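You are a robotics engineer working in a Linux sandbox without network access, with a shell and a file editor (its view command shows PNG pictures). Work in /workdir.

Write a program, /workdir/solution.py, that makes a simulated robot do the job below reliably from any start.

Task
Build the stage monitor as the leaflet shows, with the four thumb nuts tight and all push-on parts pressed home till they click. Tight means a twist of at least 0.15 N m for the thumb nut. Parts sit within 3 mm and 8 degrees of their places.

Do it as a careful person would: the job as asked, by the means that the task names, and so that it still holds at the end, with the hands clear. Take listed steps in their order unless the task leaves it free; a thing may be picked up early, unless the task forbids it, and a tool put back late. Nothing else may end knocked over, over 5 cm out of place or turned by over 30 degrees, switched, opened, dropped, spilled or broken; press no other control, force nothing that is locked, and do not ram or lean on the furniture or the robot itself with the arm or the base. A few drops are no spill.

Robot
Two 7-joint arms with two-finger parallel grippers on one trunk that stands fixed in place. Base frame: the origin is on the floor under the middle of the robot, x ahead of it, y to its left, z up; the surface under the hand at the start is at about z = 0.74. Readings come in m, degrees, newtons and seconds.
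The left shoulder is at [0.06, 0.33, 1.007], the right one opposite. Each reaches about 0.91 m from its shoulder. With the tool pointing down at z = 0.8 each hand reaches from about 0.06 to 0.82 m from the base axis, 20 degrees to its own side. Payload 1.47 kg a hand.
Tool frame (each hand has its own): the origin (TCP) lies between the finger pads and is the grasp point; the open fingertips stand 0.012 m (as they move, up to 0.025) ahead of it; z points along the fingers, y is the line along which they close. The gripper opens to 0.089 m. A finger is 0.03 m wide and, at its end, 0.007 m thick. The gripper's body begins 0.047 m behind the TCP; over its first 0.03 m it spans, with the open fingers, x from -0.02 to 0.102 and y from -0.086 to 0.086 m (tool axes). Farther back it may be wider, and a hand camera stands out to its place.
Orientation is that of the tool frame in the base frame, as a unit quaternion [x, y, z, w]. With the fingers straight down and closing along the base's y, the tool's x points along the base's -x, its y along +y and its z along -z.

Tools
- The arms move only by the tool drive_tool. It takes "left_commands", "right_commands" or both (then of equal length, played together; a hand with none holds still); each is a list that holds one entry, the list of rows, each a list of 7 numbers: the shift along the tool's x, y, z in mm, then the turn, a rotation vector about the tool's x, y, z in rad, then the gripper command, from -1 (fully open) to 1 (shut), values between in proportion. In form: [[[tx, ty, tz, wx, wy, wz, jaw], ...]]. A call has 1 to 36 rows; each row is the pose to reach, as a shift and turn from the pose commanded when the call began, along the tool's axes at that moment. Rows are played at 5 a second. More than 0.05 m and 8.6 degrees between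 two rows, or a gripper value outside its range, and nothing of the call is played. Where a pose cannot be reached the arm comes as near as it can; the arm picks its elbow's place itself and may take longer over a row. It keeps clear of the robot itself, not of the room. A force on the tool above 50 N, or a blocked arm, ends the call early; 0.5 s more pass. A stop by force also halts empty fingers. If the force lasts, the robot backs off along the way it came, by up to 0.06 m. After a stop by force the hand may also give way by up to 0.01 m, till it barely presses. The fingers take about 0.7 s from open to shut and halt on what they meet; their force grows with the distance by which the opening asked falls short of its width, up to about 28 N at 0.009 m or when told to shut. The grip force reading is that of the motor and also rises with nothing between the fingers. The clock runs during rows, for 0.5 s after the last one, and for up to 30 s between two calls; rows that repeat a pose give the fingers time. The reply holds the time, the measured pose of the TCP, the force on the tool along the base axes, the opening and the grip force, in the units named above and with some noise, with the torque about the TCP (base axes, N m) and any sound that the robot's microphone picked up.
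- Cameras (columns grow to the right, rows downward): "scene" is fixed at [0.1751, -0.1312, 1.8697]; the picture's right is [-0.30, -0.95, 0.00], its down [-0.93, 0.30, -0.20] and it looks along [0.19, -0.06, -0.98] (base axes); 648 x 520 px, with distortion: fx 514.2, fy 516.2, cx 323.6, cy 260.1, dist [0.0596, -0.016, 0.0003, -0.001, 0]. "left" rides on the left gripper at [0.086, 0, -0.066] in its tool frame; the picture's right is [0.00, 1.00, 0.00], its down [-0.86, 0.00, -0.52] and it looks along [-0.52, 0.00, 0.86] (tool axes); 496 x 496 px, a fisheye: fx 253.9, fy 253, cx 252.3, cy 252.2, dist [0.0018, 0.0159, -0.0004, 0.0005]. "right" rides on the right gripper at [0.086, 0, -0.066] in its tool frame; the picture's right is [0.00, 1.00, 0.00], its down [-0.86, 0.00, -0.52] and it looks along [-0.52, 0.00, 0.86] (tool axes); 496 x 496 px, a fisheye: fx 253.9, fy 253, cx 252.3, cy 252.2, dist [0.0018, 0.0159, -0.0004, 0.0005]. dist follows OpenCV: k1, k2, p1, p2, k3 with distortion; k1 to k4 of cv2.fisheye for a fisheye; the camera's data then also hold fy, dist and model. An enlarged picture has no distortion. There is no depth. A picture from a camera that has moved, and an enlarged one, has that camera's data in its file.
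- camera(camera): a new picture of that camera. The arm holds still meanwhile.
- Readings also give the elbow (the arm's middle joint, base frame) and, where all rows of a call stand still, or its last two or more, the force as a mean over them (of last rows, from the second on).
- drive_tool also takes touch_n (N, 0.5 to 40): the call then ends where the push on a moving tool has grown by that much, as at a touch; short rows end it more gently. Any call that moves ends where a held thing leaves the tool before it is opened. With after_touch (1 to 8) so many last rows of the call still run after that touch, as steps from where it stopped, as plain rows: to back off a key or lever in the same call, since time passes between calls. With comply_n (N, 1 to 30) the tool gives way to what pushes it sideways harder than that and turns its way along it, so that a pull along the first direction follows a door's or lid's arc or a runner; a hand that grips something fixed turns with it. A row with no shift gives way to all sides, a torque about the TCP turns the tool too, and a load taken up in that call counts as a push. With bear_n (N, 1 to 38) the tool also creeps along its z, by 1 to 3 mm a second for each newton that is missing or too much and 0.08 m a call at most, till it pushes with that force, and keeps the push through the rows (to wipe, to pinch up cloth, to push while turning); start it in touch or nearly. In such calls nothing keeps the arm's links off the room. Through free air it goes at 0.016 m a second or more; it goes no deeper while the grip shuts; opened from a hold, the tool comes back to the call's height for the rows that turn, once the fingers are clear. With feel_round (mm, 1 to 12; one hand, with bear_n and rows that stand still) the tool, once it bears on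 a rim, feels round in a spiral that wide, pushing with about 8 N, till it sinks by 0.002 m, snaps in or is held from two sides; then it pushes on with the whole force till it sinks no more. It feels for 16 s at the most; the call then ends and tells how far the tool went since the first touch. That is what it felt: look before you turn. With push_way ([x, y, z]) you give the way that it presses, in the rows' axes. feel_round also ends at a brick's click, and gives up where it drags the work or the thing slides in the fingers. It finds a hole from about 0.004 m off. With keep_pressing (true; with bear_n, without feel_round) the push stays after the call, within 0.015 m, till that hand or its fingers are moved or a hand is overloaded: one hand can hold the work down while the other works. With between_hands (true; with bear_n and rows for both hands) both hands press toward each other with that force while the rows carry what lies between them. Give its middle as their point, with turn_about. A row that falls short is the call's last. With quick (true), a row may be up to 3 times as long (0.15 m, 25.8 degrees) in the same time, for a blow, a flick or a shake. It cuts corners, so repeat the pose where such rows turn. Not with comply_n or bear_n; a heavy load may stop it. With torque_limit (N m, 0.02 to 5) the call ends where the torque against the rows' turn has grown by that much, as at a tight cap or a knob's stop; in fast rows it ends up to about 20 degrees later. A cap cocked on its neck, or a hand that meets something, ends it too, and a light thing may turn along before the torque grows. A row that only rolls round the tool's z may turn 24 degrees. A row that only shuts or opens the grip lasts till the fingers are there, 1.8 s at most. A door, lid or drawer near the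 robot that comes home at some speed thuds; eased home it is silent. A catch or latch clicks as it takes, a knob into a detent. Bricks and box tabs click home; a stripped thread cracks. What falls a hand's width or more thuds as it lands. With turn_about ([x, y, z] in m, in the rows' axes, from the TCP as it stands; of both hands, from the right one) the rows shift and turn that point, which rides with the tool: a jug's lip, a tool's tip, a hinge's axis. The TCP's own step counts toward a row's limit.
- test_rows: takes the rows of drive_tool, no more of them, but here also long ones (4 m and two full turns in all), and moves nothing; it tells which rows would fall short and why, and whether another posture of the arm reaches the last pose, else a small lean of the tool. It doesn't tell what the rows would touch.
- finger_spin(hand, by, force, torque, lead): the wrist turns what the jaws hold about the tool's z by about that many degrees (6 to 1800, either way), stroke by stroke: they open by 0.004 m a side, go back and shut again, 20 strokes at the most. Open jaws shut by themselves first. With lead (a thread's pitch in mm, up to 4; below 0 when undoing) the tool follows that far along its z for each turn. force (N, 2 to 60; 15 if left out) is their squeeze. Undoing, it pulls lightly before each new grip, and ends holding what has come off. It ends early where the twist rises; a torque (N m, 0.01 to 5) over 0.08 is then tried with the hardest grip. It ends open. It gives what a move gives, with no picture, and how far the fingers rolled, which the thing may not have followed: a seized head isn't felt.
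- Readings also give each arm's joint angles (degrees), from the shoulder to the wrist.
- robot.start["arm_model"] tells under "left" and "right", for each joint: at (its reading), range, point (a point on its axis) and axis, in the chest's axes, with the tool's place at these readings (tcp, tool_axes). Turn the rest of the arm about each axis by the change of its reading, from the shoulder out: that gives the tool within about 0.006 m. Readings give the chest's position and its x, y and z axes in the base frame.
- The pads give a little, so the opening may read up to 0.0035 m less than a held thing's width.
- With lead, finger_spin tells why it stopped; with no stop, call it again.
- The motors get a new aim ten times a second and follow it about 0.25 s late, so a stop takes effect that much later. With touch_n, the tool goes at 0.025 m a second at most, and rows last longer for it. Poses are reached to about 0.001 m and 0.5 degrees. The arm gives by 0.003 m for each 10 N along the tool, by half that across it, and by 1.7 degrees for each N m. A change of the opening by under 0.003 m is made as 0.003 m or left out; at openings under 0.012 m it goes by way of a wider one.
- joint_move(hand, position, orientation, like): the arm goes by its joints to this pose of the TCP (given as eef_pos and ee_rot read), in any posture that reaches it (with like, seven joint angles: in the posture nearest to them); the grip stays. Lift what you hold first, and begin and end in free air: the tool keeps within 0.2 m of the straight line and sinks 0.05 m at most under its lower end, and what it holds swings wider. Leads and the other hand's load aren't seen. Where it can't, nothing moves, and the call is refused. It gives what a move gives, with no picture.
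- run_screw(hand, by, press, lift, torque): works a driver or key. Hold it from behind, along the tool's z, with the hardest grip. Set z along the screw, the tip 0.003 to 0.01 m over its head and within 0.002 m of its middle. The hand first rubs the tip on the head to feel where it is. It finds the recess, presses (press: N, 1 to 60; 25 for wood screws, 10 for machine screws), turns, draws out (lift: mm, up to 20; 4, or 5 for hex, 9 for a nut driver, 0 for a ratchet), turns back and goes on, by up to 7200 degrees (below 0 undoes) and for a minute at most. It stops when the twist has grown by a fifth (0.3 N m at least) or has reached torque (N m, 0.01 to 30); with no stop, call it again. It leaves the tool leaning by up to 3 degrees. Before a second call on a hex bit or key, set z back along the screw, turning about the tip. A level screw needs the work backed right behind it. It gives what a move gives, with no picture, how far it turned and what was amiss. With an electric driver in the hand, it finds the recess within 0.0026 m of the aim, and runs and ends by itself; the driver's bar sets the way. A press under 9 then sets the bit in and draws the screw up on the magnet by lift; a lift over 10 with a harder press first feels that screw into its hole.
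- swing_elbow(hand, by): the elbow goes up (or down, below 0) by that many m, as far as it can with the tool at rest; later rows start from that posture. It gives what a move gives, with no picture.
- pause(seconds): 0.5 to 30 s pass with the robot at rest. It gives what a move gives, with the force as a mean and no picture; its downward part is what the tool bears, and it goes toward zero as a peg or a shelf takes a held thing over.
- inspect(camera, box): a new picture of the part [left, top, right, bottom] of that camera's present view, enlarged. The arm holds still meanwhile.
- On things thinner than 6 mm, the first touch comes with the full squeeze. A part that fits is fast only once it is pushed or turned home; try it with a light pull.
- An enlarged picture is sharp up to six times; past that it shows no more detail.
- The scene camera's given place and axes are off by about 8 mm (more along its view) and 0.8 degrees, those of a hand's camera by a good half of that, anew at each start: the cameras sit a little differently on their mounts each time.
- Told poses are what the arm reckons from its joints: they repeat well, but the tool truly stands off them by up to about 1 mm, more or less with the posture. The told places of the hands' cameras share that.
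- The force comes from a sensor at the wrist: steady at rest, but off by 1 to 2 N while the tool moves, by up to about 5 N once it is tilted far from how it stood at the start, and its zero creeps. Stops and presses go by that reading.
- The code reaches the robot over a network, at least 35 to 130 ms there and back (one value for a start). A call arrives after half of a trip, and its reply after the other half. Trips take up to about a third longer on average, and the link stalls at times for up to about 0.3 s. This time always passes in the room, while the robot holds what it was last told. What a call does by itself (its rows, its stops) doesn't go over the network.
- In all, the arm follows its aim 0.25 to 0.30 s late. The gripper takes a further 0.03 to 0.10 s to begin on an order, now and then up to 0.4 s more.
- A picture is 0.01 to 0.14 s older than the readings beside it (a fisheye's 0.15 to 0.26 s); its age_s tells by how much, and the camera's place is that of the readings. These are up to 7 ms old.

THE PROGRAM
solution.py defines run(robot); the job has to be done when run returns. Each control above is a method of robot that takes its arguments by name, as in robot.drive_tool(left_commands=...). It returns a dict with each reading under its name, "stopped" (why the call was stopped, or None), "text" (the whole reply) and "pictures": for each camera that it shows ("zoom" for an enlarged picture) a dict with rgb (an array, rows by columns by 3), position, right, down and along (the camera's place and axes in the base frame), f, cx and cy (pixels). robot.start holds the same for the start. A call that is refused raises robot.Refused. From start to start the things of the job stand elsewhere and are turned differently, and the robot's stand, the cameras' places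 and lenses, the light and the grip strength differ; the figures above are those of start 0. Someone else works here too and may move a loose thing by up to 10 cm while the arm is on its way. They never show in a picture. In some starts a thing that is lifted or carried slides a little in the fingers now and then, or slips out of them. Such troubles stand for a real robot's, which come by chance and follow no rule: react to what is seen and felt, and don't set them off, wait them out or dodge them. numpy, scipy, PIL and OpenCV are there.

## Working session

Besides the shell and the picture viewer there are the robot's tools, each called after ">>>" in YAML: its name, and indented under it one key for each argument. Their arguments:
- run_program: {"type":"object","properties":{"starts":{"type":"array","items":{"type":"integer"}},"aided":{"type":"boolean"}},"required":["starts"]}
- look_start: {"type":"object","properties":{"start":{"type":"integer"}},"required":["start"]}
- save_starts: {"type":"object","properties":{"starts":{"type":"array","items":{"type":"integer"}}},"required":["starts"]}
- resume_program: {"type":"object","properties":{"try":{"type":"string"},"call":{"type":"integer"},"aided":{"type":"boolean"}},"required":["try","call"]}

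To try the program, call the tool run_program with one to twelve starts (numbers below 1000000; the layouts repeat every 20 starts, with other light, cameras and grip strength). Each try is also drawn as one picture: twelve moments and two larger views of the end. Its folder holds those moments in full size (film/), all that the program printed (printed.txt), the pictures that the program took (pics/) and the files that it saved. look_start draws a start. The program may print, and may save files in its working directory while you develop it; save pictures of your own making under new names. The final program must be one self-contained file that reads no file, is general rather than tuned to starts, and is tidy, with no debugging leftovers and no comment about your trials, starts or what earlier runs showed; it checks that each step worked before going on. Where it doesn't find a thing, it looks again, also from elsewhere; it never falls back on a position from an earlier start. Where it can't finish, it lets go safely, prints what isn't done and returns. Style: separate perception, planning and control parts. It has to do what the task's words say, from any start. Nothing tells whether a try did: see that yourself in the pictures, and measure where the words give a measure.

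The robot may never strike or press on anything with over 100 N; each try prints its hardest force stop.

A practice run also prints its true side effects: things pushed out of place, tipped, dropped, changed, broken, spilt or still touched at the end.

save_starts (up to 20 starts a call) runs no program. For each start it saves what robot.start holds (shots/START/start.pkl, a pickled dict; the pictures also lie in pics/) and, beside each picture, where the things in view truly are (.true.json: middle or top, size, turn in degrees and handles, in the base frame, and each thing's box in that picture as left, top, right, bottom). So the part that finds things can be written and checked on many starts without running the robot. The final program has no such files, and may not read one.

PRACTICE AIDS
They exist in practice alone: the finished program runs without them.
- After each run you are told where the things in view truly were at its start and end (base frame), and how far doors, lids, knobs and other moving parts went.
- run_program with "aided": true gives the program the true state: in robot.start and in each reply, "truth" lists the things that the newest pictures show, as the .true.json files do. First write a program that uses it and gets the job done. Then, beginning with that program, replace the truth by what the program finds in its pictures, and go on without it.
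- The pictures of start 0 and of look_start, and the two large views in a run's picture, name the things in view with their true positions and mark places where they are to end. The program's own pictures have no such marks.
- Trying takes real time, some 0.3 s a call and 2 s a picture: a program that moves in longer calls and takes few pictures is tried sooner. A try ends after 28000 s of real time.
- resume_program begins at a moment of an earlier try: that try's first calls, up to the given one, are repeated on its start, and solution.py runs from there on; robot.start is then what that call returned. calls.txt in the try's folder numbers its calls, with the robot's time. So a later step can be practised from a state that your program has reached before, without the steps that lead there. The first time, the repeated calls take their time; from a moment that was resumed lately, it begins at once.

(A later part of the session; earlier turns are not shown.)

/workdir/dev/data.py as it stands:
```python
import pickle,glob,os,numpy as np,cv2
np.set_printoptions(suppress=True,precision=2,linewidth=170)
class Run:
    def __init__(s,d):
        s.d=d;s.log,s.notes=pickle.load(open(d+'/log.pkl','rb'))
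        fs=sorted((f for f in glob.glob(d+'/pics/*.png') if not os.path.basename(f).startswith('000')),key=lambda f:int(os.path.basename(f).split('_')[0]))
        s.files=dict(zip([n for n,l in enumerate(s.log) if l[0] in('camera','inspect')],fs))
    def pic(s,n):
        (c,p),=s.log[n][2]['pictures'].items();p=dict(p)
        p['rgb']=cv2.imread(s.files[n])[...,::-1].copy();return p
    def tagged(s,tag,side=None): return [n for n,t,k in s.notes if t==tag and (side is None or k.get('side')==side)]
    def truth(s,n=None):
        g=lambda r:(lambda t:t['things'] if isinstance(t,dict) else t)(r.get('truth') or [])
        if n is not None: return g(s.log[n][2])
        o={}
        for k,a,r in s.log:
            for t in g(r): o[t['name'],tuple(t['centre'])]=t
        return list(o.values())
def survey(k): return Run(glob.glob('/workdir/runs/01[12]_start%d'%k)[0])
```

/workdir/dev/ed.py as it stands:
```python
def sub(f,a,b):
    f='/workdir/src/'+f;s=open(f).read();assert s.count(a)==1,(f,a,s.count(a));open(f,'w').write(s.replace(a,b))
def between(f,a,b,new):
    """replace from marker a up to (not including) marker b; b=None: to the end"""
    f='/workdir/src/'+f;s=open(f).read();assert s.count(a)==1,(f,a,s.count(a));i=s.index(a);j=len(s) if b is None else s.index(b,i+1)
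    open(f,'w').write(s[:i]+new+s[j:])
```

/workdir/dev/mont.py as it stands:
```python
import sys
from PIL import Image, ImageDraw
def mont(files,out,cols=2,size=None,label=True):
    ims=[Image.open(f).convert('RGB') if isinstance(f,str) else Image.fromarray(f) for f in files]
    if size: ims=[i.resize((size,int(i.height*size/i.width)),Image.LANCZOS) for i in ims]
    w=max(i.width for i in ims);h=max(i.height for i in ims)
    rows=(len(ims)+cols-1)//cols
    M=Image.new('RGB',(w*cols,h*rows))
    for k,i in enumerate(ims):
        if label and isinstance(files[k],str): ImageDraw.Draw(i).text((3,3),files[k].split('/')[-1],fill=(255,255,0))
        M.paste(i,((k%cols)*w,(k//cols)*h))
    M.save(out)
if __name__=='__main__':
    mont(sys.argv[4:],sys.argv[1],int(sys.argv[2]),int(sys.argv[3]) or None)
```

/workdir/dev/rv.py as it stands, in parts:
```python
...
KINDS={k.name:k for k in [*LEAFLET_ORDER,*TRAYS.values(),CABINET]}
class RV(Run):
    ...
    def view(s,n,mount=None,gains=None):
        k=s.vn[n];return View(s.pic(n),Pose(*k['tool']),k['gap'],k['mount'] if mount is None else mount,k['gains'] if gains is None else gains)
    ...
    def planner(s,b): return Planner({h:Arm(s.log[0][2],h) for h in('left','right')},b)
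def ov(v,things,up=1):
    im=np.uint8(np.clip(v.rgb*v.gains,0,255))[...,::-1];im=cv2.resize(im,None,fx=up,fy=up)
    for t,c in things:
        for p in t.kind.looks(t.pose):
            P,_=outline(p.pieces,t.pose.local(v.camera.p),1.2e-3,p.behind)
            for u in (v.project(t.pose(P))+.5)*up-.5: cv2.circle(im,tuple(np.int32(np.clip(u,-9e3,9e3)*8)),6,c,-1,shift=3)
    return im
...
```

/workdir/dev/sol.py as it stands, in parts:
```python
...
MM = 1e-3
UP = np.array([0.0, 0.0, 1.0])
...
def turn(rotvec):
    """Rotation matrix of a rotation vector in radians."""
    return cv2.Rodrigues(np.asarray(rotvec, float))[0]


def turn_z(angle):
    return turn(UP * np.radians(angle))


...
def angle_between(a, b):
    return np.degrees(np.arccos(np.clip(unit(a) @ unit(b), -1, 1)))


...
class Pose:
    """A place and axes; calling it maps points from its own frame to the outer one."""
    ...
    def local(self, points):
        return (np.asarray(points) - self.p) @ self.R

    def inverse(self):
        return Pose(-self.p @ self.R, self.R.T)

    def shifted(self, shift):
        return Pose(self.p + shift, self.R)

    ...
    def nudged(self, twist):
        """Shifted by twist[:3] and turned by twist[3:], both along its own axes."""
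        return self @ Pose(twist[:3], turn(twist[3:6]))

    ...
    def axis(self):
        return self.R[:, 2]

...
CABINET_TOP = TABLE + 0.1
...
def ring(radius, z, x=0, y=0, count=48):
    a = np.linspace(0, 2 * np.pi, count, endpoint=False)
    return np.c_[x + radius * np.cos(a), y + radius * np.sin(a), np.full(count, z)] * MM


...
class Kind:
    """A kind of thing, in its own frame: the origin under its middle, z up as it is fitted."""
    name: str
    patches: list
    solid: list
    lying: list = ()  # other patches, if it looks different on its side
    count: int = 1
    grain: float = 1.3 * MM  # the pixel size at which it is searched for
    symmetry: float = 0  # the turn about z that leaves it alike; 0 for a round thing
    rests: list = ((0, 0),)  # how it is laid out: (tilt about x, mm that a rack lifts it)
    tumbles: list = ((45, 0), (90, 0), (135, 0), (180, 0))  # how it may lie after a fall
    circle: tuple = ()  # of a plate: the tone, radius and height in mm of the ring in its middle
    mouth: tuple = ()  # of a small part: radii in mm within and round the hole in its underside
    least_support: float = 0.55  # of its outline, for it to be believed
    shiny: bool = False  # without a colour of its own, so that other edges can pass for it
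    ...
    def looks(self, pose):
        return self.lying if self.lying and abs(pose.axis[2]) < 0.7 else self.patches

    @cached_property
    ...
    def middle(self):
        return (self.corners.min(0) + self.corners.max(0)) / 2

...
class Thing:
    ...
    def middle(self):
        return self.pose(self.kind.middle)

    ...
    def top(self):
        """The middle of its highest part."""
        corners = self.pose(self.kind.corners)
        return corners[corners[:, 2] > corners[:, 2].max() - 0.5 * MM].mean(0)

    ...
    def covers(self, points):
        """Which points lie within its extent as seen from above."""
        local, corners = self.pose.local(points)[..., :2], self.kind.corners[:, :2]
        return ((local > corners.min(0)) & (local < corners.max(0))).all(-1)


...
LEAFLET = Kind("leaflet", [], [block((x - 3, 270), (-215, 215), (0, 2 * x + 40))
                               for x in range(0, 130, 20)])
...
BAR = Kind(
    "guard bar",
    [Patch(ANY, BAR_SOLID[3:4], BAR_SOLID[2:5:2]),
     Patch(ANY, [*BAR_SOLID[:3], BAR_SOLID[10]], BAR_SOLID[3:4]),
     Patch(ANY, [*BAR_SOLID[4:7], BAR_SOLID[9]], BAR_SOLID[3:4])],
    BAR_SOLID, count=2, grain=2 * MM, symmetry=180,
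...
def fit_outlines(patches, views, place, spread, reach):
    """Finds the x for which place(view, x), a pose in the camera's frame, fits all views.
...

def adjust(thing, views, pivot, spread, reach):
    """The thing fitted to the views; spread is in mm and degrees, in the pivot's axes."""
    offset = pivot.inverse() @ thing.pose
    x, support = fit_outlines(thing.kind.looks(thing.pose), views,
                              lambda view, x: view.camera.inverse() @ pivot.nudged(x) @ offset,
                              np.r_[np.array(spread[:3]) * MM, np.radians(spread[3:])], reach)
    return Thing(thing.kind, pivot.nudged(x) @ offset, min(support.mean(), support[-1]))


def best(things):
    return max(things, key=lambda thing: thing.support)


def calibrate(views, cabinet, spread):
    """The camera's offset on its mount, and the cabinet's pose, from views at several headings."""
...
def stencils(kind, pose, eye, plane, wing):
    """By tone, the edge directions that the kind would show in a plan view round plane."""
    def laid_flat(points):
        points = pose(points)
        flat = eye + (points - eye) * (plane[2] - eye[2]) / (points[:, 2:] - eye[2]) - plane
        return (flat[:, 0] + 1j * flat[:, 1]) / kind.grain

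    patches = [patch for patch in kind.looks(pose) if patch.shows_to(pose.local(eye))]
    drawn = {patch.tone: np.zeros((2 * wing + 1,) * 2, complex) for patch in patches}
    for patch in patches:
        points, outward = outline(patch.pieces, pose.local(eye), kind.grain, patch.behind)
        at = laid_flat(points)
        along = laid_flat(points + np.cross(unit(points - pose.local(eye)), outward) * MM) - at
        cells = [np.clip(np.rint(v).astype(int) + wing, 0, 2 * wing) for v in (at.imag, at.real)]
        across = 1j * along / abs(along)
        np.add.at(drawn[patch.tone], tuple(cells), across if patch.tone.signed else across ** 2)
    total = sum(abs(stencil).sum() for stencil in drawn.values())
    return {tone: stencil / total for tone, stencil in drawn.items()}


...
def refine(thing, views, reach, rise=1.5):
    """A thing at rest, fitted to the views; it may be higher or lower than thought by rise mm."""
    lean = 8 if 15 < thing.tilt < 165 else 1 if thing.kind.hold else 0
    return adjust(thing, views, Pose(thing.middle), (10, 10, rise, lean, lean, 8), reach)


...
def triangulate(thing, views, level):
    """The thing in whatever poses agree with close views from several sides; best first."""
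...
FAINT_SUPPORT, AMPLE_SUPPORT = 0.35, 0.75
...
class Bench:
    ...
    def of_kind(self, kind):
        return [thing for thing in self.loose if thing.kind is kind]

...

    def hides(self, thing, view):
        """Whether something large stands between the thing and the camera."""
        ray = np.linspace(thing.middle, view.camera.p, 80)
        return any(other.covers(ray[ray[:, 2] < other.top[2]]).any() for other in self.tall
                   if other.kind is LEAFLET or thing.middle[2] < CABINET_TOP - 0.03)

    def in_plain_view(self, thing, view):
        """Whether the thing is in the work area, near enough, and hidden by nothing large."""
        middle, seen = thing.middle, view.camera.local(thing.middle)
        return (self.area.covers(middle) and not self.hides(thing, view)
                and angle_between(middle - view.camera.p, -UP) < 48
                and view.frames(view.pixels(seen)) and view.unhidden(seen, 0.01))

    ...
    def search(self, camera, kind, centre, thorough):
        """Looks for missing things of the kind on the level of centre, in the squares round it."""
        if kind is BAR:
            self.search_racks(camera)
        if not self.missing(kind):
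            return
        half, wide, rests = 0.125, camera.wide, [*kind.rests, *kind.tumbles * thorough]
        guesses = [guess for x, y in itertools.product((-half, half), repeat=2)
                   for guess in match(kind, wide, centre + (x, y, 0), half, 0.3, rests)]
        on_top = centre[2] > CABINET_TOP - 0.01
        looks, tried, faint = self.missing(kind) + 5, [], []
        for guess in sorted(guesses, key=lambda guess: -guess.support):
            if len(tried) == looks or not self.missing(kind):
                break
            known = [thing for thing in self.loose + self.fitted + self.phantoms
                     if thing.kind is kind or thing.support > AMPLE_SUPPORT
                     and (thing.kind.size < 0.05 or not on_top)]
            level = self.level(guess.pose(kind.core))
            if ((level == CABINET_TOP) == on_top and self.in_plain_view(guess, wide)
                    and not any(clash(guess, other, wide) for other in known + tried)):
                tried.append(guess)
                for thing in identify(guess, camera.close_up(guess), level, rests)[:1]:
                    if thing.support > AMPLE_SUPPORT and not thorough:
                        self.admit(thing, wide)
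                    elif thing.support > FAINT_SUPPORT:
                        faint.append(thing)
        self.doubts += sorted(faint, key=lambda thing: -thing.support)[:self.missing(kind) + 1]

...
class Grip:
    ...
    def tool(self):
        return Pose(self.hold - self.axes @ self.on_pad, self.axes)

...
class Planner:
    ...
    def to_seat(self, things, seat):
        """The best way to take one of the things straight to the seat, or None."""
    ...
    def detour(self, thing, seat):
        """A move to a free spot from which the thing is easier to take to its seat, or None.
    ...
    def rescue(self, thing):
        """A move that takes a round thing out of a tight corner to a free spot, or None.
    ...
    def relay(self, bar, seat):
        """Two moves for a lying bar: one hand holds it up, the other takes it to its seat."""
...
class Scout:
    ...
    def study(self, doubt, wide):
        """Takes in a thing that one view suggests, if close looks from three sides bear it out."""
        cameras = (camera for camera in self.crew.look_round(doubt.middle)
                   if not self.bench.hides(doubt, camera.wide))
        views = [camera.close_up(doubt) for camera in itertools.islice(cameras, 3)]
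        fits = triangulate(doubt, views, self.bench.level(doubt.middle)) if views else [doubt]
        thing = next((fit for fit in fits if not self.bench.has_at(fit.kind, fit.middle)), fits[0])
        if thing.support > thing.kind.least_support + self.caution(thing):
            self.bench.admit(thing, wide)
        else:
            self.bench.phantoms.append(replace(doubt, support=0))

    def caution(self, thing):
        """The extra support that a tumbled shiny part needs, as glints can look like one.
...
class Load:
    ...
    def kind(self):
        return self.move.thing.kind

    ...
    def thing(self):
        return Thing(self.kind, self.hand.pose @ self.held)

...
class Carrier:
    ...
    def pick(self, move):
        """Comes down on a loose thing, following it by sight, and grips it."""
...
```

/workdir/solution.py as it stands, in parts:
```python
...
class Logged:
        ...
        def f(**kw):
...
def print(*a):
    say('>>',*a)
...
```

```bash
cd /workdir; cp -r src dev/src_026; cat > /tmp/e1.py <<'E'
from ed import *
sub('b_things.py','''    lying: list = ()  # other patches, if it looks different on its side
''','''    lying: list = ()  # other patches, by which it shows on its side unless it lies in shade
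''')
sub('b_things.py','''        return self.lying if self.lying and abs(pose.axis[2]) < 0.7 else self.patches
''','''        """The sets of patches by which it may show in that pose; the likeliest first."""
        return [self.lying] * bool(self.lying and abs(pose.axis[2]) < 0.7) + [self.patches]
''')
between('c1_view.py','def adjust(','def best(','''def adjust(thing, views, pivot, spread, reach):
    """The thing fitted to the views; spread is in mm and degrees, in the pivot's axes."""
    offset = pivot.inverse() @ thing.pose

    def fit(patches):
        x, support = fit_outlines(patches, views,
                                  lambda view, x: view.camera.inverse() @ pivot.nudged(x) @ offset,
                                  np.r_[np.array(spread[:3]) * MM, np.radians(spread[3:])], reach)
        return Thing(thing.kind, pivot.nudged(x) @ offset, min(support.mean(), support[-1]))

    return best(map(fit, thing.kind.looks(thing.pose)))


''')
sub('c2_find.py','kind.looks(pose) if','kind.looks(pose)[0] if')
E
cd dev; ./py /tmp/e1.py; sed -i 's/t.kind.looks(t.pose):/t.kind.looks(t.pose)[-1]:/' rv.py; cd ..; cat dev/build.sh; cp solution.py /tmp/sol_026.py; cat src/*.py > dev/sol.py; cat > /tmp/v6.py <<'E'
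from rv import *
import time,glob,sys
def d(t): return '%s t%.0f s%.2f'%(np.round(t.middle*1e3),t.tilt,t.support)
for p in sys.argv[1:]:
    r=RV(p.split('/')[-1])
    for n,t,k in r.notes:
        if t=='study' and k['kind']=='guard bar' and k['views']:
            a=Thing(BAR,Pose(*k['a'][:2]));b=Thing(BAR,Pose(*k['b'][:2]),k['support']);views=[r.view(m) for m in k['views']]
            t0=time.time();fits=triangulate(a,views,k['level']);f=fits[0]
            tr=[x for m in range(max(n-20,0),n+1) if isinstance(r.log[m][2],dict) for x in r.log[m][2].get('truth') or [] if x['name']=='guard bar']
            tr=min(tr,key=lambda x:np.linalg.norm(x['centre']-f.middle),default=None)
            tag='?' if tr is None else 'TRUE t%d e%.0f'%(tr['tilt'],np.linalg.norm(tr['centre']-f.middle)*1e3) if np.linalg.norm(tr['centre']-f.middle)<.02 else 'false'
            print(p[-12:],n,d(b),'->',d(f),tag,'%.1fs'%(time.time()-t0),flush=True)
E
cd dev; (./py /tmp/v6.py ../runs/026_start20* ../runs/026_start210 > /tmp/o1.txt &  ./py /tmp/v6.py ../runs/026_start21[1-9] > /tmp/o2.txt; wait); cat /tmp/o1.txt /tmp/o2.txt
```

```text
#!/bin/bash
# usage: build.sh [extra files...]  -> solution.py with dev logging
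cd /workdir; cat src/*.py "$@" dev/wrap.py > solution.py; cat src/*.py > dev/sol.py; python3 -c "import ast;ast.parse(open('solution.py').read())"
026_start201 460 [549. -35. 759.] t133 s0.77 -> [549. -35. 759.] t133 s0.77 TRUE t133 e1 17.4s
026_start201 509 [ 798. -207.  760.] t129 s0.55 -> [ 799. -209.  759.] t124 s0.54 false 22.7s
026_start201 549 [593. 121. 752.] t95 s0.69 -> [592. 121. 752.] t95 s0.69 TRUE t94 e1 18.3s
026_start203 401 [ 401. -263.  759.] t174 s0.58 -> [ 401. -263.  759.] t174 s0.58 false 12.8s
026_start203 415 [536. -34. 760.] t95 s0.57 -> [536. -34. 760.] t95 s0.57 TRUE t96 e2 19.0s
026_start203 476 [ 401. -278.  760.] t175 s0.57 -> [ 401. -278.  760.] t175 s0.57 false 13.9s
026_start203 490 [509. -16. 765.] t89 s0.68 -> [508. -16. 766.] t85 s0.69 TRUE t90 e1 20.3s
026_start203 549 [ 505. -363.  876.] t3 s0.25 -> [ 505. -363.  876.] t3 s0.25 false 13.4s
026_start203 575 [656. -59. 762.] t21 s0.26 -> [656. -59. 762.] t21 s0.26 false 11.4s
026_start205 494 [495. -43. 761.] t85 s0.77 -> [495. -42. 761.] t83 s0.72 TRUE t86 e1 19.6s
026_start205 583 [ 505. -144.  857.] t89 s0.69 -> [ 506. -143.  856.] t84 s0.73 TRUE t87 e2 20.3s
026_start205 627 [539.  67. 753.] t87 s0.78 -> [539.  67. 753.] t87 s0.78 TRUE t94 e2 17.7s
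026_start207 391 [ 437. -298.  759.] t2 s0.34 -> [ 437. -298.  759.] t2 s0.34 false 12.9s
026_start207 403 [ 624. -197.  882.] t8 s0.26 -> [ 588. -217.  872.] t2 s0.24 false 17.2s
026_start207 415 [680.  19. 775.] t2 s0.34 -> [680.  19. 775.] t2 s0.34 false 13.3s
026_start207 427 [692. -17. 787.] t1 s0.31 -> [692. -17. 787.] t1 s0.31 false 14.1s
026_start207 453 [ 577. -140.  762.] t180 s0.49 -> [ 577. -140.  762.] t180 s0.49 TRUE t180 e1 17.8s
026_start207 495 [694.  17. 774.] t2 s0.30 -> [694.  17. 774.] t2 s0.30 false 13.6s
026_start207 531 [ 650. -117.  767.] t4 s0.19 -> [ 650. -117.  767.] t4 s0.19 false 12.6s
026_start208 435 [444. -48. 850.] t76 s0.79 -> [444. -48. 849.] t77 s0.78 TRUE t77 e1 19.7s
026_start208 494 [ 666. -191.  770.] t20 s0.50 -> [ 666. -191.  770.] t20 s0.50 false 21.7s
026_start208 508 [470.  27. 765.] t36 s0.55 -> [470.  20. 766.] t52 s0.59 TRUE t56 e4 18.6s
026_start208 520 [523. -98. 880.] t161 s0.29 -> [523. -98. 880.] t161 s0.29 false 16.3s
026_start208 532 [ 535. -104.  882.] t22 s0.23 -> [ 535. -104.  882.] t22 s0.23 false 16.4s
026_start208 544 [469.  27. 764.] t38 s0.57 -> [469.  27. 764.] t38 s0.57 TRUE t56 e8 19.1s
026_start208 578 [470.  19. 769.] t44 s0.79 -> [470.  19. 769.] t44 s0.79 TRUE t56 e2 21.1s
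026_start210 414 [524. -42. 762.] t179 s0.80 -> [524. -42. 762.] t179 s0.80 ? 16.7s
026_start210 464 [ 487. -104.  850.] t75 s0.75 -> [ 487. -104.  850.] t75 s0.74 ? 19.1s
026_start210 563 [545. 120. 753.] t78 s0.64 -> [545. 120. 752.] t93 s0.72 TRUE t94 e1 18.5s
026_start211 470 [ 441. -104.  851.] t75 s0.80 -> [ 441. -103.  850.] t75 s0.82 TRUE t77 e1 18.1s
026_start211 523 [442. -98. 851.] t76 s0.73 -> [442. -98. 850.] t76 s0.83 TRUE t77 e1 19.1s
026_start211 578 [ 441. -100.  850.] t78 s0.72 -> [441. -99. 849.] t75 s0.82 TRUE t77 e1 19.4s
026_start213 389 [ 437. -125.  768.] t139 s0.64 -> [ 438. -129.  762.] t115 s0.78 TRUE t113 e1 19.6s
026_start213 439 [ 435. -126.  764.] t136 s0.64 -> [ 435. -129.  763.] t121 s0.80 TRUE t119 e1 21.7s
026_start213 451 [ 451. -106.  759.] t95 s0.69 -> [ 452. -107.  760.] t92 s0.76 TRUE t90 e1 19.9s
026_start213 549 [488.  27. 751.] t91 s0.72 -> [488.  27. 751.] t91 s0.72 TRUE t94 e1 19.2s
026_start215 514 [ 436. -203.  850.] t76 s0.72 -> [ 436. -203.  849.] t76 s0.80 TRUE t77 e1 19.4s
026_start215 621 [ 327. -340.  762.] t6 s0.43 -> [ 327. -340.  762.] t6 s0.43 false 12.7s
026_start217 426 [ 543. -156.  850.] t76 s0.71 -> [ 543. -156.  850.] t76 s0.71 TRUE t77 e2 18.5s
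026_start217 479 [553. -99. 763.] t180 s0.83 -> [553. -99. 763.] t180 s0.83 TRUE t180 e1 15.3s
026_start217 523 [569.  84. 753.] t85 s0.79 -> [569.  84. 753.] t85 s0.79 TRUE t94 e2 17.4s
026_start217 625 [570.  98. 752.] t93 s0.79 -> [570.  98. 752.] t93 s0.79 TRUE t94 e1 17.5s
026_start218 394 [ 757. -327.  756.] t120 s0.51 -> [ 757. -327.  756.] t120 s0.51 false 18.0s
026_start218 443 [512. -86. 771.] t15 s0.59 -> [512. -86. 771.] t15 s0.59 TRUE t38 e4 16.6s
026_start218 455 [ 487. -198.  850.] t75 s0.72 -> [ 487. -198.  849.] t74 s0.80 TRUE t77 e1 19.5s
026_start218 531 [441.  76. 760.] t53 s0.36 -> [441.  76. 760.] t53 s0.36 false 14.4s
026_start218 560 [513. -86. 772.] t15 s0.57 -> [513. -86. 772.] t15 s0.57 TRUE t38 e5 14.9s
026_start218 572 [ 781. -214.  760.] t118 s0.55 -> [ 781. -214.  760.] t118 s0.55 false 23.9s
026_start219 405 [ 495. -356.  873.] t161 s0.36 -> [ 495. -356.  873.] t161 s0.36 false 14.1s
026_start219 419 [592. -49. 768.] t4 s0.30 -> [592. -49. 768.] t4 s0.30 false 15.0s
026_start219 460 [ 754. -366.  763.] t179 s0.57 -> [ 754. -366.  763.] t179 s0.57 false 18.2s
026_start219 474 [ 489. -129.  863.] t25 s0.90 -> [ 489. -129.  863.] t25 s0.90 TRUE t26 e1 17.3s
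```

```bash
cd /workdir; cat > /tmp/e2.py <<'E'
from ed import *
sub('c3_bench.py','ray = np.linspace(thing.middle, view.camera.p, 80)','ray = np.linspace(thing.pose(thing.kind.core), view.camera.p, 80)')
sub('f_scout.py','''        if thing.support > thing.kind.least_support + self.caution(thing):
''','''        if (thing.support > thing.kind.least_support + self.caution(thing)
                and not all(self.bench.hides(thing, view) for view in views)):
''')
E
cd dev; ./py /tmp/e2.py; cat ../src/*.py > sol.py; cat > /tmp/v7.py <<'E'
from rv import *
import time,glob,sys
def d(t): return '%s t%.0f s%.2f'%(np.round(t.middle*1e3),t.tilt,t.support)
cases={'a':((207,(453,)),(208,(508,544)),(203,(415,401))),'b':((218,(443,560,394,572)),(219,(460,)))}[sys.argv[1]]
for s,ns in cases:
    r=RV('026_start%d'%s)
    for n,t,k in r.notes:
        if t=='study' and n in ns:
            bench=r.bench(n)
            a=Thing(BAR,Pose(*k['a'][:2]));b=Thing(BAR,Pose(*k['b'][:2]),k['support']);views=[r.view(m) for m in k['views']]
            hid=[bool(bench.hides(a,v)) for v in views]
            views=[v for v,h in zip(views,hid) if not h]
            out=[]
            for lim in (0.7,0.95):
                Kind.looks=lambda self,pose:[self.lying] * bool(self.lying and abs(pose.axis[2]) < lim) + [self.patches]
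                f=triangulate(a,views,k['level'])[0];out.append(d(f))
            print(s,n,hid,d(b),'->',out,[bool(bench.hides(f,v)) for v in views],flush=True)
E
(./py /tmp/v7.py a > /tmp/o1.txt &  ./py /tmp/v7.py b > /tmp/o2.txt; wait); cat /tmp/o1.txt /tmp/o2.txt
```

```text
207 453 [False, False, False] [ 577. -140.  762.] t180 s0.49 -> ['[ 577. -140.  762.] t180 s0.49', '[ 577. -140.  762.] t180 s0.49'] [False, False, False]
208 508 [False, False, True] [470.  27. 765.] t36 s0.55 -> ['[470.  19. 769.] t43 s0.71', '[470.  19. 769.] t43 s0.71'] [False, False]
208 544 [False, False, True] [469.  27. 764.] t38 s0.57 -> ['[470.  20. 769.] t49 s0.74', '[470.  20. 769.] t49 s0.74'] [False, False]
203 401 [False, False, False] [ 401. -263.  759.] t174 s0.58 -> ['[ 401. -263.  759.] t174 s0.58', '[ 401. -263.  759.] t174 s0.58'] [True, True, True]
203 415 [False, False, False] [536. -34. 760.] t95 s0.57 -> ['[536. -34. 760.] t95 s0.57', '[536. -32. 757.] t124 s0.57'] [False, False, False]Traceback (most recent call last):
  File "/tmp/v7.py", line 16, in <module>
    f=triangulate(a,views,k['level'])[0];out.append(d(f))
      ~~~~~~~~~~~^^^^^^^^^^^^^^^^^^^^
  File "/workdir/dev/sol.py", line 838, in triangulate
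    fits = [adjust(start, views, Pose(start.middle), (5, 5, 5, 15, 15, 15), 4 * MM)
            ~~~~~~^^^^^^^^^^^^^^^^^^^^^^^^^^^^^^^^^^^^^^^^^^^^^^^^^^^^^^^^^^^^^^^^^
  File "/workdir/dev/sol.py", line 651, in adjust
    return best(map(fit, thing.kind.looks(thing.pose)))
  File "/workdir/dev/sol.py", line 655, in best
    return max(things, key=lambda thing: thing.support)
  File "/workdir/dev/sol.py", line 646, in fit
    x, support = fit_outlines(patches, views,
                 ~~~~~~~~~~~~^^^^^^^^^^^^^^^^
                              lambda view, x: view.camera.inverse() @ pivot.nudged(x) @ offset,
                              ^^^^^^^^^^^^^^^^^^^^^^^^^^^^^^^^^^^^^^^^^^^^^^^^^^^^^^^^^^^^^^^^^
                              np.r_[np.array(spread[:3]) * MM, np.radians(spread[3:])], reach)
                              ^^^^^^^^^^^^^^^^^^^^^^^^^^^^^^^^^^^^^^^^^^^^^^^^^^^^^^^^^^^^^^^^
  File "/workdir/dev/sol.py", line 630, in fit_outlines
    miss = misses(x)
  File "/workdir/dev/sol.py", line 628, in misses
    return np.concatenate([e.misses(place(e.view, x)) for e in edges])
           ~~~~~~~~~~~~~~^^^^^^^^^^^^^^^^^^^^^^^^^^^^^^^^^^^^^^^^^^^^^
ValueError: need at least one array to concatenate
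```

```bash
cd /workdir/dev; sed -i 's/^            out=\[\]$/            out=[]\n            if not views: print(s,n,"all hidden");continue/' /tmp/v7.py; ./py /tmp/v7.py b
```

```text
218 394 all hidden
218 443 [False, False, True] [512. -86. 771.] t15 s0.59 -> ['[513. -89. 766.] t34 s0.73', '[513. -89. 766.] t34 s0.73'] [False, False]
218 560 [False, False, True] [513. -86. 772.] t15 s0.57 -> ['[513. -89. 766.] t34 s0.75', '[513. -89. 766.] t34 s0.75'] [False, False]
218 572 all hidden
219 460 all hidden
```

```bash
cd /workdir/dev; cat > /tmp/v8.py <<'E'
from rv import *
import time,glob,sys
def d(t): return 't%.0f s%.2f'%(t.tilt,t.support)
for s in (201,203,205,207,208,210,213,215,217,218,219):
    r=RV('026_start%d'%s)
    for n,t,k in r.notes:
        if t=='study' and k['kind']=='guard bar' and k['views']:
            b=Thing(BAR,Pose(*k['b'][:2]),k['support']);views=[r.view(m) for m in k['views']]
            if abs(b.pose.axis[2])<0.7 or b.support<0.4: continue
            out=[]
            for pa in (BAR.patches,BAR.lying):
                x,su=fit_outlines(pa,views,lambda view,x:view.camera.inverse()@Pose(b.middle).nudged(x)@(Pose(b.middle).inverse()@b.pose),np.r_[[.005]*3,[.2]*3],.004)
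                out.append(np.round(su,2))
            print(s,n,np.round(b.middle*1e3),d(b),out,'hid',[int(r.bench(n).hides(b,v)) for v in views])
E
./py /tmp/v8.py
```

```text
203 401 [ 401. -263.  759.] t174 s0.58 [array([0.59, 0.59, 0.57]), array([0.13, 0.34, 0.3 ])] hid [1, 1, 1]
203 476 [ 401. -278.  760.] t175 s0.57 [array([0.52, 0.55, 0.62]), array([0.17, 0.36, 0.25])] hid [1, 1, 1]
207 453 [ 577. -140.  762.] t180 s0.49 [array([0.85, 0.83, 0.48]), array([0.56, 0.59, 0.6 ])] hid [0, 0, 0]
208 494 [ 666. -191.  770.] t20 s0.50 [array([0.56, 0.44, 0.51]), array([0.5 , 0.44, 0.46])] hid [1, 1, 1]
208 508 [470.  27. 765.] t36 s0.55 [array([0.57, 0.57, 0.52]), array([0.23, 0.24, 0.29])] hid [0, 0, 0]
208 544 [469.  27. 764.] t38 s0.57 [array([0.54, 0.57, 0.6 ]), array([0.26, 0.27, 0.24])] hid [0, 0, 0]
208 578 [470.  19. 769.] t44 s0.79 [array([0.9 , 0.76, 0.78]), array([0.37, 0.47, 0.45])] hid [0, 0, 0]
210 414 [524. -42. 762.] t179 s0.80 [array([0.79, 0.79, 0.83]), array([0.46, 0.54, 0.64])] hid [0, 0, 0]
213 389 [ 437. -125.  768.] t139 s0.64 [array([0.63, 0.66, 0.64]), array([0.35, 0.45, 0.41])] hid [0, 0, 0]
213 439 [ 435. -126.  764.] t136 s0.64 [array([0.79, 0.51, 0.67]), array([0.28, 0.43, 0.42])] hid [0, 0, 0]
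215 621 [ 327. -340.  762.] t6 s0.43 [array([0.3 , 0.46, 0.44]), array([0.1 , 0.18, 0.22])] hid [0, 0, 0]
217 479 [553. -99. 763.] t180 s0.83 [array([0.81, 0.83, 0.85]), array([0.49, 0.61, 0.54])] hid [0, 0, 0]
218 443 [512. -86. 771.] t15 s0.59 [array([0.62, 0.59, 0.59]), array([0.39, 0.48, 0.33])] hid [0, 0, 1]
218 560 [513. -86. 772.] t15 s0.57 [array([0.69, 0.55, 0.54]), array([0.39, 0.44, 0.32])] hid [0, 0, 1]
219 460 [ 754. -366.  763.] t179 s0.57 [array([0.35, 0.56, 0.79]), array([0.51, 0.38, 0.51])] hid [1, 1, 1]
219 474 [ 489. -129.  863.] t25 s0.90 [array([0.89, 0.89, 0.91]), array([0.48, 0.6 , 0.71])] hid [0, 0, 0]
```

```bash
cd /workdir; cat > /tmp/e3.py <<'E'
from ed import *
between('c3_bench.py','    def hides(','    def in_plain_view','''    def hides(self, thing, view, aside=0):
        """Whether something large hides the thing from the camera, or from that many mm aside."""
        eyes = view.camera.p + ring(aside, 0, count=8)
        rays = np.linspace(thing.pose(thing.kind.core), eyes, 80).reshape(-1, 3)
        return any(other.covers(rays[rays[:, 2] < other.top[2]]).any() for other in self.tall
                   if other.kind is LEAFLET or thing.middle[2] < CABINET_TOP - 0.03)

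''')
sub('f_scout.py','if not self.bench.hides(doubt, camera.wide))','if not self.bench.hides(doubt, camera.wide, aside=20))')
E
cd dev; ./py /tmp/e3.py; cat ../src/*.py > sol.py; cat > /tmp/v9.py <<'E'
from rv import *
import glob
for p in sorted(glob.glob('/workdir/runs/02[2-6]_*')):
    try: r=RV(p)
    except Exception as e: continue
    for n,t,k in r.notes:
        if t=='study' and k['views'] and k['support']>0.45:
            K=KINDS[k['kind']]
            try: b=r.bench(n)
            except IndexError: continue
            a=Thing(K,Pose(*k['a'][:2]));views=[r.view(m) for m in k['views']]
            h=[[int(b.hides(a,v,m)) for v in views] for m in (0,10,20,30)]
            if np.any(h): print(p[-12:],n,K.name,np.round(b.cabinet.local(a.middle)*1e3),'t%.0f s%.2f'%(a.tilt,k['support']),h)
E
./py /tmp/v9.py
```

```text
022_start111 1026 thumb nut [ -22. -173.  -94.] t0 s0.80 [[0, 1, 0], [0, 1, 0], [0, 1, 0], [0, 1, 0]]
022_start111 1177 thumb nut [ -86. -137.  -90.] t90 s0.48 [[1, 1, 1], [1, 1, 1], [1, 1, 1], [1, 1, 1]]
022_start112 465 bumper [ -64. -163.  -89.] t91 s0.66 [[0, 1, 0], [0, 1, 0], [0, 1, 0], [0, 1, 0]]
022_start112 586 bumper [ -65. -162.  -89.] t92 s0.62 [[0, 1, 0], [0, 1, 0], [0, 1, 0], [0, 1, 0]]
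022_start112 670 bumper [ -64. -161.  -89.] t88 s0.63 [[0, 1, 0], [0, 1, 0], [0, 1, 0], [1, 1, 0]]
022_start112 766 bumper [ -64. -161.  -89.] t88 s0.63 [[0, 1, 0], [0, 1, 0], [0, 1, 0], [1, 1, 0]]
022_start112 862 bumper [ -67. -162.  -87.] t46 s0.65 [[0, 1, 0], [0, 1, 0], [0, 1, 0], [0, 1, 0]]
022_start112 946 bumper [ -64. -161.  -89.] t88 s0.64 [[0, 1, 0], [0, 1, 0], [0, 1, 0], [1, 1, 0]]
022_start112 1006 bumper [ -93. -139.  -89.] t90 s0.95 [[1, 1, 1], [1, 1, 1], [1, 1, 1], [1, 1, 1]]
022_start112 1042 bumper [ -65. -162.  -89.] t92 s0.62 [[0, 1, 0], [0, 1, 0], [0, 1, 0], [0, 1, 0]]
022_start116 343 bumper [  11. -168.  -88.] t92 s0.73 [[0, 1, 0], [0, 1, 0], [0, 1, 0], [0, 1, 0]]
022_start116 607 bumper [  13. -169.  -89.] t91 s0.74 [[0, 1, 0], [0, 1, 0], [0, 1, 0], [0, 1, 0]]
022_start116 727 bumper [  13. -169.  -89.] t91 s0.72 [[0, 1, 0], [0, 1, 0], [0, 1, 0], [0, 1, 0]]
022_start116 847 bumper [  13. -168.  -89.] t91 s0.77 [[0, 1, 0], [0, 1, 0], [0, 1, 0], [0, 1, 0]]
022_start116 967 bumper [  13. -169.  -89.] t91 s0.75 [[0, 1, 0], [0, 1, 0], [0, 1, 0], [0, 1, 0]]
022_start116 1087 bumper [  13. -168.  -89.] t91 s0.72 [[0, 1, 0], [0, 1, 0], [0, 1, 0], [0, 1, 0]]
022_start116 1207 bumper [  13. -169.  -89.] t91 s0.77 [[0, 1, 0], [0, 1, 0], [0, 1, 0], [0, 1, 0]]
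022_start116 1427 thumb nut [  14. -168.  -89.] t44 s0.59 [[0, 1, 0], [0, 1, 0], [0, 1, 0], [0, 1, 0]]
022_start119 739 bumper [ -87. -142.  -89.] t89 s1.00 [[1, 1, 1], [1, 1, 1], [1, 1, 1], [1, 1, 1]]
022_start119 751 bumper [ -87. -142.  -89.] t89 s1.00 [[1, 1, 1], [1, 1, 1], [1, 1, 1], [1, 1, 1]]
022_start119 1281 bumper [ 77. 149. -89.] t91 s1.00 [[1, 0, 1], [1, 0, 1], [1, 0, 1], [1, 0, 1]]
022_start119 1352 bumper [ 89. 143. -89.] t90 s1.00 [[1, 1, 1], [1, 1, 1], [1, 1, 1], [1, 1, 1]]
022_start119 1666 bumper [ -87. -142.  -89.] t89 s1.00 [[1, 1, 1], [1, 1, 1], [1, 1, 1], [1, 1, 1]]
022_start119 1678 bumper [ -87. -142.  -89.] t89 s1.00 [[1, 1, 1], [1, 1, 1], [1, 1, 1], [1, 1, 1]]
022_start119 1709 bumper [  88. -142.  -89.] t90 s0.77 [[1, 1, 1], [1, 1, 1], [1, 1, 1], [1, 1, 1]]
022_start119 1801 bumper [  87. -141.  -86.] t45 s0.89 [[1, 1, 1], [1, 1, 1], [1, 1, 1], [1, 1, 1]]
022_start119 2266 bumper [ 89. 143. -89.] t90 s1.00 [[1, 1, 1], [1, 1, 1], [1, 1, 1], [1, 1, 1]]
022_start119 3172 bumper [ 89. 143. -89.] t90 s0.98 [[1, 1, 1], [1, 1, 1], [1, 1, 1], [1, 1, 1]]
022_start120 490 bumper [ -10. -171.  -86.] t44 s0.78 [[0, 1, 0], [0, 1, 0], [0, 1, 0], [0, 1, 0]]
022_start120 584 bumper [  -5. -173.  -92.] t0 s0.80 [[0, 0, 0], [0, 1, 0], [0, 1, 0], [0, 1, 0]]
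022_start120 710 bumper [  -5. -173.  -92.] t0 s0.81 [[0, 0, 0], [0, 1, 0], [0, 1, 0], [0, 1, 0]]
022_start120 759 bumper [  -5. -173.  -92.] t0 s0.79 [[0, 0, 0], [0, 1, 0], [0, 1, 0], [0, 1, 0]]
022_start120 808 bumper [  -5. -173.  -92.] t0 s0.80 [[0, 0, 0], [0, 1, 0], [0, 1, 0], [0, 1, 0]]
022_start120 857 bumper [  -5. -173.  -92.] t0 s0.80 [[0, 0, 0], [0, 1, 0], [0, 1, 0], [0, 1, 0]]
022_start120 906 bumper [  -5. -173.  -92.] t0 s0.79 [[0, 0, 0], [0, 1, 0], [0, 1, 0], [0, 1, 0]]
022_start120 955 bumper [  -5. -173.  -92.] t0 s0.80 [[0, 0, 0], [0, 1, 0], [0, 1, 0], [0, 1, 0]]
022_start120 1639 thumb nut [  -2. -174.  -90.] t90 s0.55 [[0, 0, 0], [0, 1, 0], [0, 1, 0], [0, 1, 0]]
022_start120 1707 thumb nut [  -4. -174.  -89.] t43 s0.55 [[0, 0, 0], [0, 1, 0], [0, 1, 0], [0, 1, 0]]
022_start120 1775 thumb nut [  -3. -179.  -90.] t90 s0.53 [[0, 0, 0], [0, 0, 0], [0, 1, 0], [0, 1, 0]]
022_start120 1872 thumb nut [ -88. -144.  -90.] t91 s0.49 [[1, 1, 1], [1, 1, 1], [1, 1, 1], [1, 1, 1]]
022_start120 2015 thumb nut [ 251. -215.  -89.] t47 s0.53 [[1, 1, 1], [1, 1, 1], [1, 1, 1], [1, 1, 1]]
023_start122 153 fuse [ 205. -283.  -92.] t90 s0.87 [[0, 1, 0], [0, 1, 0], [0, 1, 0], [0, 1, 0]]
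024_start112 817 bumper [ -65. -164.  -92.] t0 s0.76 [[0, 1, 0], [0, 1, 0], [0, 1, 0], [0, 1, 0]]
024_start112 847 bumper [ -65. -164.  -92.] t0 s0.76 [[0, 1, 0], [0, 1, 0], [0, 1, 0], [0, 1, 0]]
024_start112 877 bumper [ -65. -164.  -92.] t0 s0.76 [[0, 1, 0], [0, 1, 0], [0, 1, 0], [0, 1, 0]]
024_start112 907 bumper [ -65. -164.  -92.] t0 s0.76 [[0, 1, 0], [0, 1, 0], [0, 1, 0], [0, 1, 0]]
024_start112 937 bumper [ -65. -164.  -92.] t0 s0.76 [[0, 1, 0], [0, 1, 0], [0, 1, 0], [0, 1, 0]]
024_start112 979 bumper [ -65. -164.  -92.] t0 s0.76 [[0, 1, 0], [0, 1, 0], [0, 1, 0], [0, 1, 0]]
024_start115 855 bumper [ -86. -143.  -89.] t90 s1.00 [[1, 1, 1], [1, 1, 1], [1, 1, 1], [1, 1, 1]]
024_start116 268 thumb nut [ -89. -144.  -90.] t90 s0.50 [[1, 1, 1], [1, 1, 1], [1, 1, 1], [1, 1, 1]]
024_start118 1128 thumb nut [-40. 167. -85.] t88 s0.51 [[0, 0, 1], [0, 0, 1], [0, 0, 1], [0, 0, 1]]
024_start124 605 thumb nut [ 236. -278.  -94.] t0 s0.72 [[0, 1, 0], [0, 1, 0], [0, 1, 0], [0, 1, 0]]
025_start142 157 fuse [ 207. -284.  -92.] t90 s0.83 [[0, 1, 0], [0, 1, 0], [0, 1, 0], [0, 1, 0]]
025_start155 657 guard bar [ 228. -161.  -84.] t131 s0.48 [[1, 1, 1], [1, 1, 1], [1, 1, 1], [1, 1, 1]]
025_start155 720 guard bar [291.  55. -84.] t129 s0.45 [[1, 1, 1], [1, 1, 1], [1, 1, 1], [1, 1, 1]]
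025_start155 791 guard bar [ 214. -142.  -84.] t128 s0.51 [[1, 1, 1], [1, 1, 1], [1, 1, 1], [1, 1, 1]]
025_start155 885 guard bar [ 221. -106.  -83.] t135 s0.51 [[1, 1, 1], [1, 1, 1], [1, 1, 1], [1, 1, 1]]
025_start155 1142 guard bar [297.  63. -88.] t112 s0.49 [[1, 1, 1], [1, 1, 1], [1, 1, 1], [1, 1, 1]]
025_start155 1322 guard bar [ 220. -106.  -83.] t132 s0.52 [[1, 1, 1], [1, 1, 1], [1, 1, 1], [1, 1, 1]]
025_start155 1442 guard bar [ 228. -188.  -93.] t93 s0.52 [[1, 1, 1], [1, 1, 1], [1, 1, 1], [1, 1, 1]]
025_start155 2133 guard bar [ 221. -105.  -83.] t134 s0.51 [[1, 1, 1], [1, 1, 1], [1, 1, 1], [1, 1, 1]]
025_start155 2166 guard bar [297.  62. -88.] t111 s0.46 [[1, 1, 1], [1, 1, 1], [1, 1, 1], [1, 1, 1]]
025_start155 2540 guard bar [297.  62. -88.] t111 s0.48 [[1, 1, 1], [1, 1, 1], [1, 1, 1], [1, 1, 1]]
025_start155 2855 guard bar [ 228. -188.  -89.] t70 s0.49 [[1, 1, 1], [1, 1, 1], [1, 1, 1], [1, 1, 1]]
025_start155 3006 guard bar [293.  58. -83.] t131 s0.47 [[1, 1, 1], [1, 1, 1], [1, 1, 1], [1, 1, 1]]
025_start155 3243 guard bar [ 230. -158.  -89.] t70 s0.46 [[1, 1, 1], [1, 1, 1], [1, 1, 1], [1, 1, 1]]
025_start155 3399 guard bar [297.  62. -88.] t110 s0.45 [[1, 1, 1], [1, 1, 1], [1, 1, 1], [1, 1, 1]]
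025_start155 3679 guard bar [ 222. -187.  -83.] t129 s0.46 [[1, 1, 1], [1, 1, 1], [1, 1, 1], [1, 1, 1]]
025_start155 3773 guard bar [ 215. -141.  -83.] t130 s0.51 [[1, 1, 1], [1, 1, 1], [1, 1, 1], [1, 1, 1]]
025_start155 4006 guard bar [297.  63. -88.] t112 s0.50 [[1, 1, 1], [1, 1, 1], [1, 1, 1], [1, 1, 1]]
025_start155 4020 guard bar [257. -77. -88.] t111 s0.45 [[1, 1, 1], [1, 1, 1], [1, 1, 1], [1, 1, 1]]
025_start155 4158 guard bar [ 215. -141.  -83.] t130 s0.52 [[1, 1, 1], [1, 1, 1], [1, 1, 1], [1, 1, 1]]
025_start158 710 guard bar [257. -14. -83.] t135 s0.50 [[1, 1, 1], [1, 1, 1], [1, 1, 1], [1, 1, 1]]
025_start158 724 guard bar [275.  74. -83.] t131 s0.49 [[1, 1, 1], [1, 1, 1], [1, 1, 1], [1, 1, 1]]
025_start158 805 guard bar [261.   0. -83.] t134 s0.49 [[1, 1, 1], [1, 1, 1], [1, 1, 1], [1, 1, 1]]
025_start158 1028 guard bar [ 232. -162.  -83.] t130 s0.47 [[1, 1, 1], [1, 1, 1], [1, 1, 1], [1, 1, 1]]
025_start158 1102 guard bar [ 225. -161.  -83.] t133 s0.55 [[1, 1, 1], [1, 1, 1], [1, 1, 1], [1, 1, 1]]
025_start158 1114 guard bar [242. -83. -83.] t133 s0.53 [[1, 1, 1], [1, 1, 1], [1, 1, 1], [1, 1, 1]]
026_start201 509 guard bar [244.  18. -83.] t134 s0.55 [[1, 1, 1], [1, 1, 1], [1, 1, 1], [1, 1, 1]]
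026_start203 415 guard bar [ 47. 174. -89.] t94 s0.57 [[0, 0, 0], [0, 0, 0], [0, 0, 0], [0, 0, 1]]
026_start207 453 guard bar [ 37. 165. -77.] t180 s0.49 [[0, 0, 0], [0, 0, 1], [0, 0, 1], [0, 0, 1]]
026_start208 494 guard bar [214. -51. -83.] t136 s0.50 [[1, 1, 1], [1, 1, 1], [1, 1, 1], [1, 1, 1]]
026_start208 508 guard bar [ 43. 171. -77.] t180 s0.55 [[0, 0, 1], [0, 0, 1], [0, 0, 1], [0, 0, 1]]
026_start208 544 guard bar [ 32. 177. -89.] t68 s0.57 [[0, 0, 1], [0, 0, 1], [0, 0, 1], [0, 0, 1]]
026_start210 414 guard bar [ 27. 153. -77.] t0 s0.80 [[0, 0, 0], [1, 0, 0], [1, 0, 0], [1, 0, 0]]
026_start213 439 guard bar [ -0. 180. -78.] t154 s0.64 [[0, 0, 0], [0, 0, 0], [0, 0, 0], [0, 0, 1]]
026_start218 394 guard bar [243. -83. -83.] t133 s0.51 [[1, 1, 1], [1, 1, 1], [1, 1, 1], [1, 1, 1]]
026_start218 443 guard bar [ 25. 172. -78.] t22 s0.59 [[0, 0, 1], [0, 0, 1], [0, 0, 1], [0, 0, 1]]
026_start218 560 guard bar [ 26. 172. -79.] t22 s0.57 [[0, 0, 1], [0, 0, 1], [0, 0, 1], [0, 0, 1]]
026_start218 572 guard bar [273.  59. -83.] t133 s0.55 [[1, 1, 1], [1, 1, 1], [1, 1, 1], [1, 1, 1]]
026_start219 460 guard bar [ 256. -139.  -83.] t131 s0.57 [[1, 1, 1], [1, 1, 1], [1, 1, 1], [1, 1, 1]]
```

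```bash
cd /workdir; cat > /tmp/e4.py <<'E'
from ed import *
sub('c3_bench.py','''                    elif thing.support > FAINT_SUPPORT:
                        faint''','''                    elif thing.support > FAINT_SUPPORT and not self.hides(thing, wide):
                        faint''')
E
cd dev; ./py /tmp/e4.py; cat ../src/*.py > sol.py; cat > /tmp/barcases.py <<'E'
from rv import *
import time
def posed(mid,tilt,heading,axis_y):
    P=[Pose((0,0,0),turn_z(heading+k)@turn([np.radians(tilt),0,0])) for k in (0,180)]
    P=[p for p in P if p.axis[1]*axis_y>=0][0]
    return Thing(BAR,P.shifted(np.array(mid)-P(BAR.middle)),0.8)
def cases():
    out=[]
    for s,n,th in ((211,578,None),(218,455,None),(208,451,None),(217,442,None),(215,600,posed((.433,-.124,.754),121,-4,-1)),(218,455,'wall'),(203,431,None),(207,453,'study')):
        r=RV('026_start%d'%s);b=r.bench(n)
        if th=='wall':
            k=[k for m,t,k in r.notes if t=='study' and m==443][0];views=[r.view(m) for m in k['views'][:2]]
            th=refine(posed((.513,-.089,.766),34,Pose(*k['b'][:2]).heading,-1),views,.003)
        elif th=='study':
            k=[k for m,t,k in r.notes if t=='study' and m==n][0];th=Thing(BAR,Pose(*k['b'][:2]))
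        elif th is None: th=[t for t in b.of_kind(BAR) if t.tilt>6 and b.cabinet.local(t.middle)[0]<.15][0]
        b.loose=[t for t in b.loose if t.kind is not BAR]+[th]
        out.append((s,r.planner(b),b,th))
    return out
def dm(m):
    if not m: return None
    g=m.grip;return 'hold %s depth %.1f off %.0f spare %.0f lean %.0f cost g%.1f p%.1f'%(np.round(g.hold*1e3),g.depth*1e3,g.offset*1e3,g.spare*1e3,angle_between(m.pick.tool.axis,-UP),g.cost,m.pick.cost)
if __name__=='__main__':
    for s,p,b,th in cases():
        seat=b.seat(BAR.seats[0] if (BAR,BAR.seats[0]) not in b.built else BAR.seats[1])
        l=b.cabinet.inverse()@th.pose
        print(s,'bow',np.round(l((0,0,.041))*1e3),'t%.0f h%.0f'%(th.tilt,l.heading))
        t0=time.time();print('   seat',dm(p.to_seat([th],seat)));m=p.relay(th,seat);print('   relay',dm(m and m[0]));print('   detour',dm(p.detour(th,seat)));print('   rescue',dm(p.rescue(th)),'%.0fs'%(time.time()-t0),flush=True)
E
./py /tmp/barcases.py
```

```text
211 bow [ 1. 40. 14.] t78 h-6
   seat None
   relay None
   detour None
   rescue None 1s
218 bow [-1. 40. 15.] t75 h3
   seat None
   relay None
   detour None
   rescue None 1s
208 bow [ 5. 89. 15.] t76 h-0
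   seat None
   relay None
   detour None
   rescue hold [72.  0. 12.] depth 4.5 off -10 spare 8 lean 4 cost g2.7 p3.0 1s
217 bow [ 2. 83. 14.] t76 h-6
   seat None
   relay None
   detour None
   rescue hold [40.  0. 41.] depth 3.0 off 0 spare 6 lean 6 cost g2.3 p5.5 1s
215 bow [  0. 161. -95.] t121 h-4
   seat None
   relay None
   detour None
   rescue hold [72.  0. 12.] depth 7.0 off 10 spare 8 lean 7 cost g2.0 p1.2 1s
218 bow [ 25. 156. -59.] t34 h-0
   seat None
   relay None
   detour None
   rescue hold [72.  0. 20.] depth 2.5 off -10 spare 8 lean 6 cost g3.4 p0.6 2s
203 bow [ 45. 191. -82.] t95 h177
   seat None
   relay None
   detour None
   rescue hold [72.  0. 12.] depth 7.0 off -6 spare 8 lean 7 cost g1.2 p1.5 1s
207 bow [ 37. 165. -96.] t180 h173
   seat None
   relay None
   detour None
   rescue hold [72.  0. 12.] depth 7.0 off 0 spare 8 lean 28 cost g1.4 p1.0 2s
```

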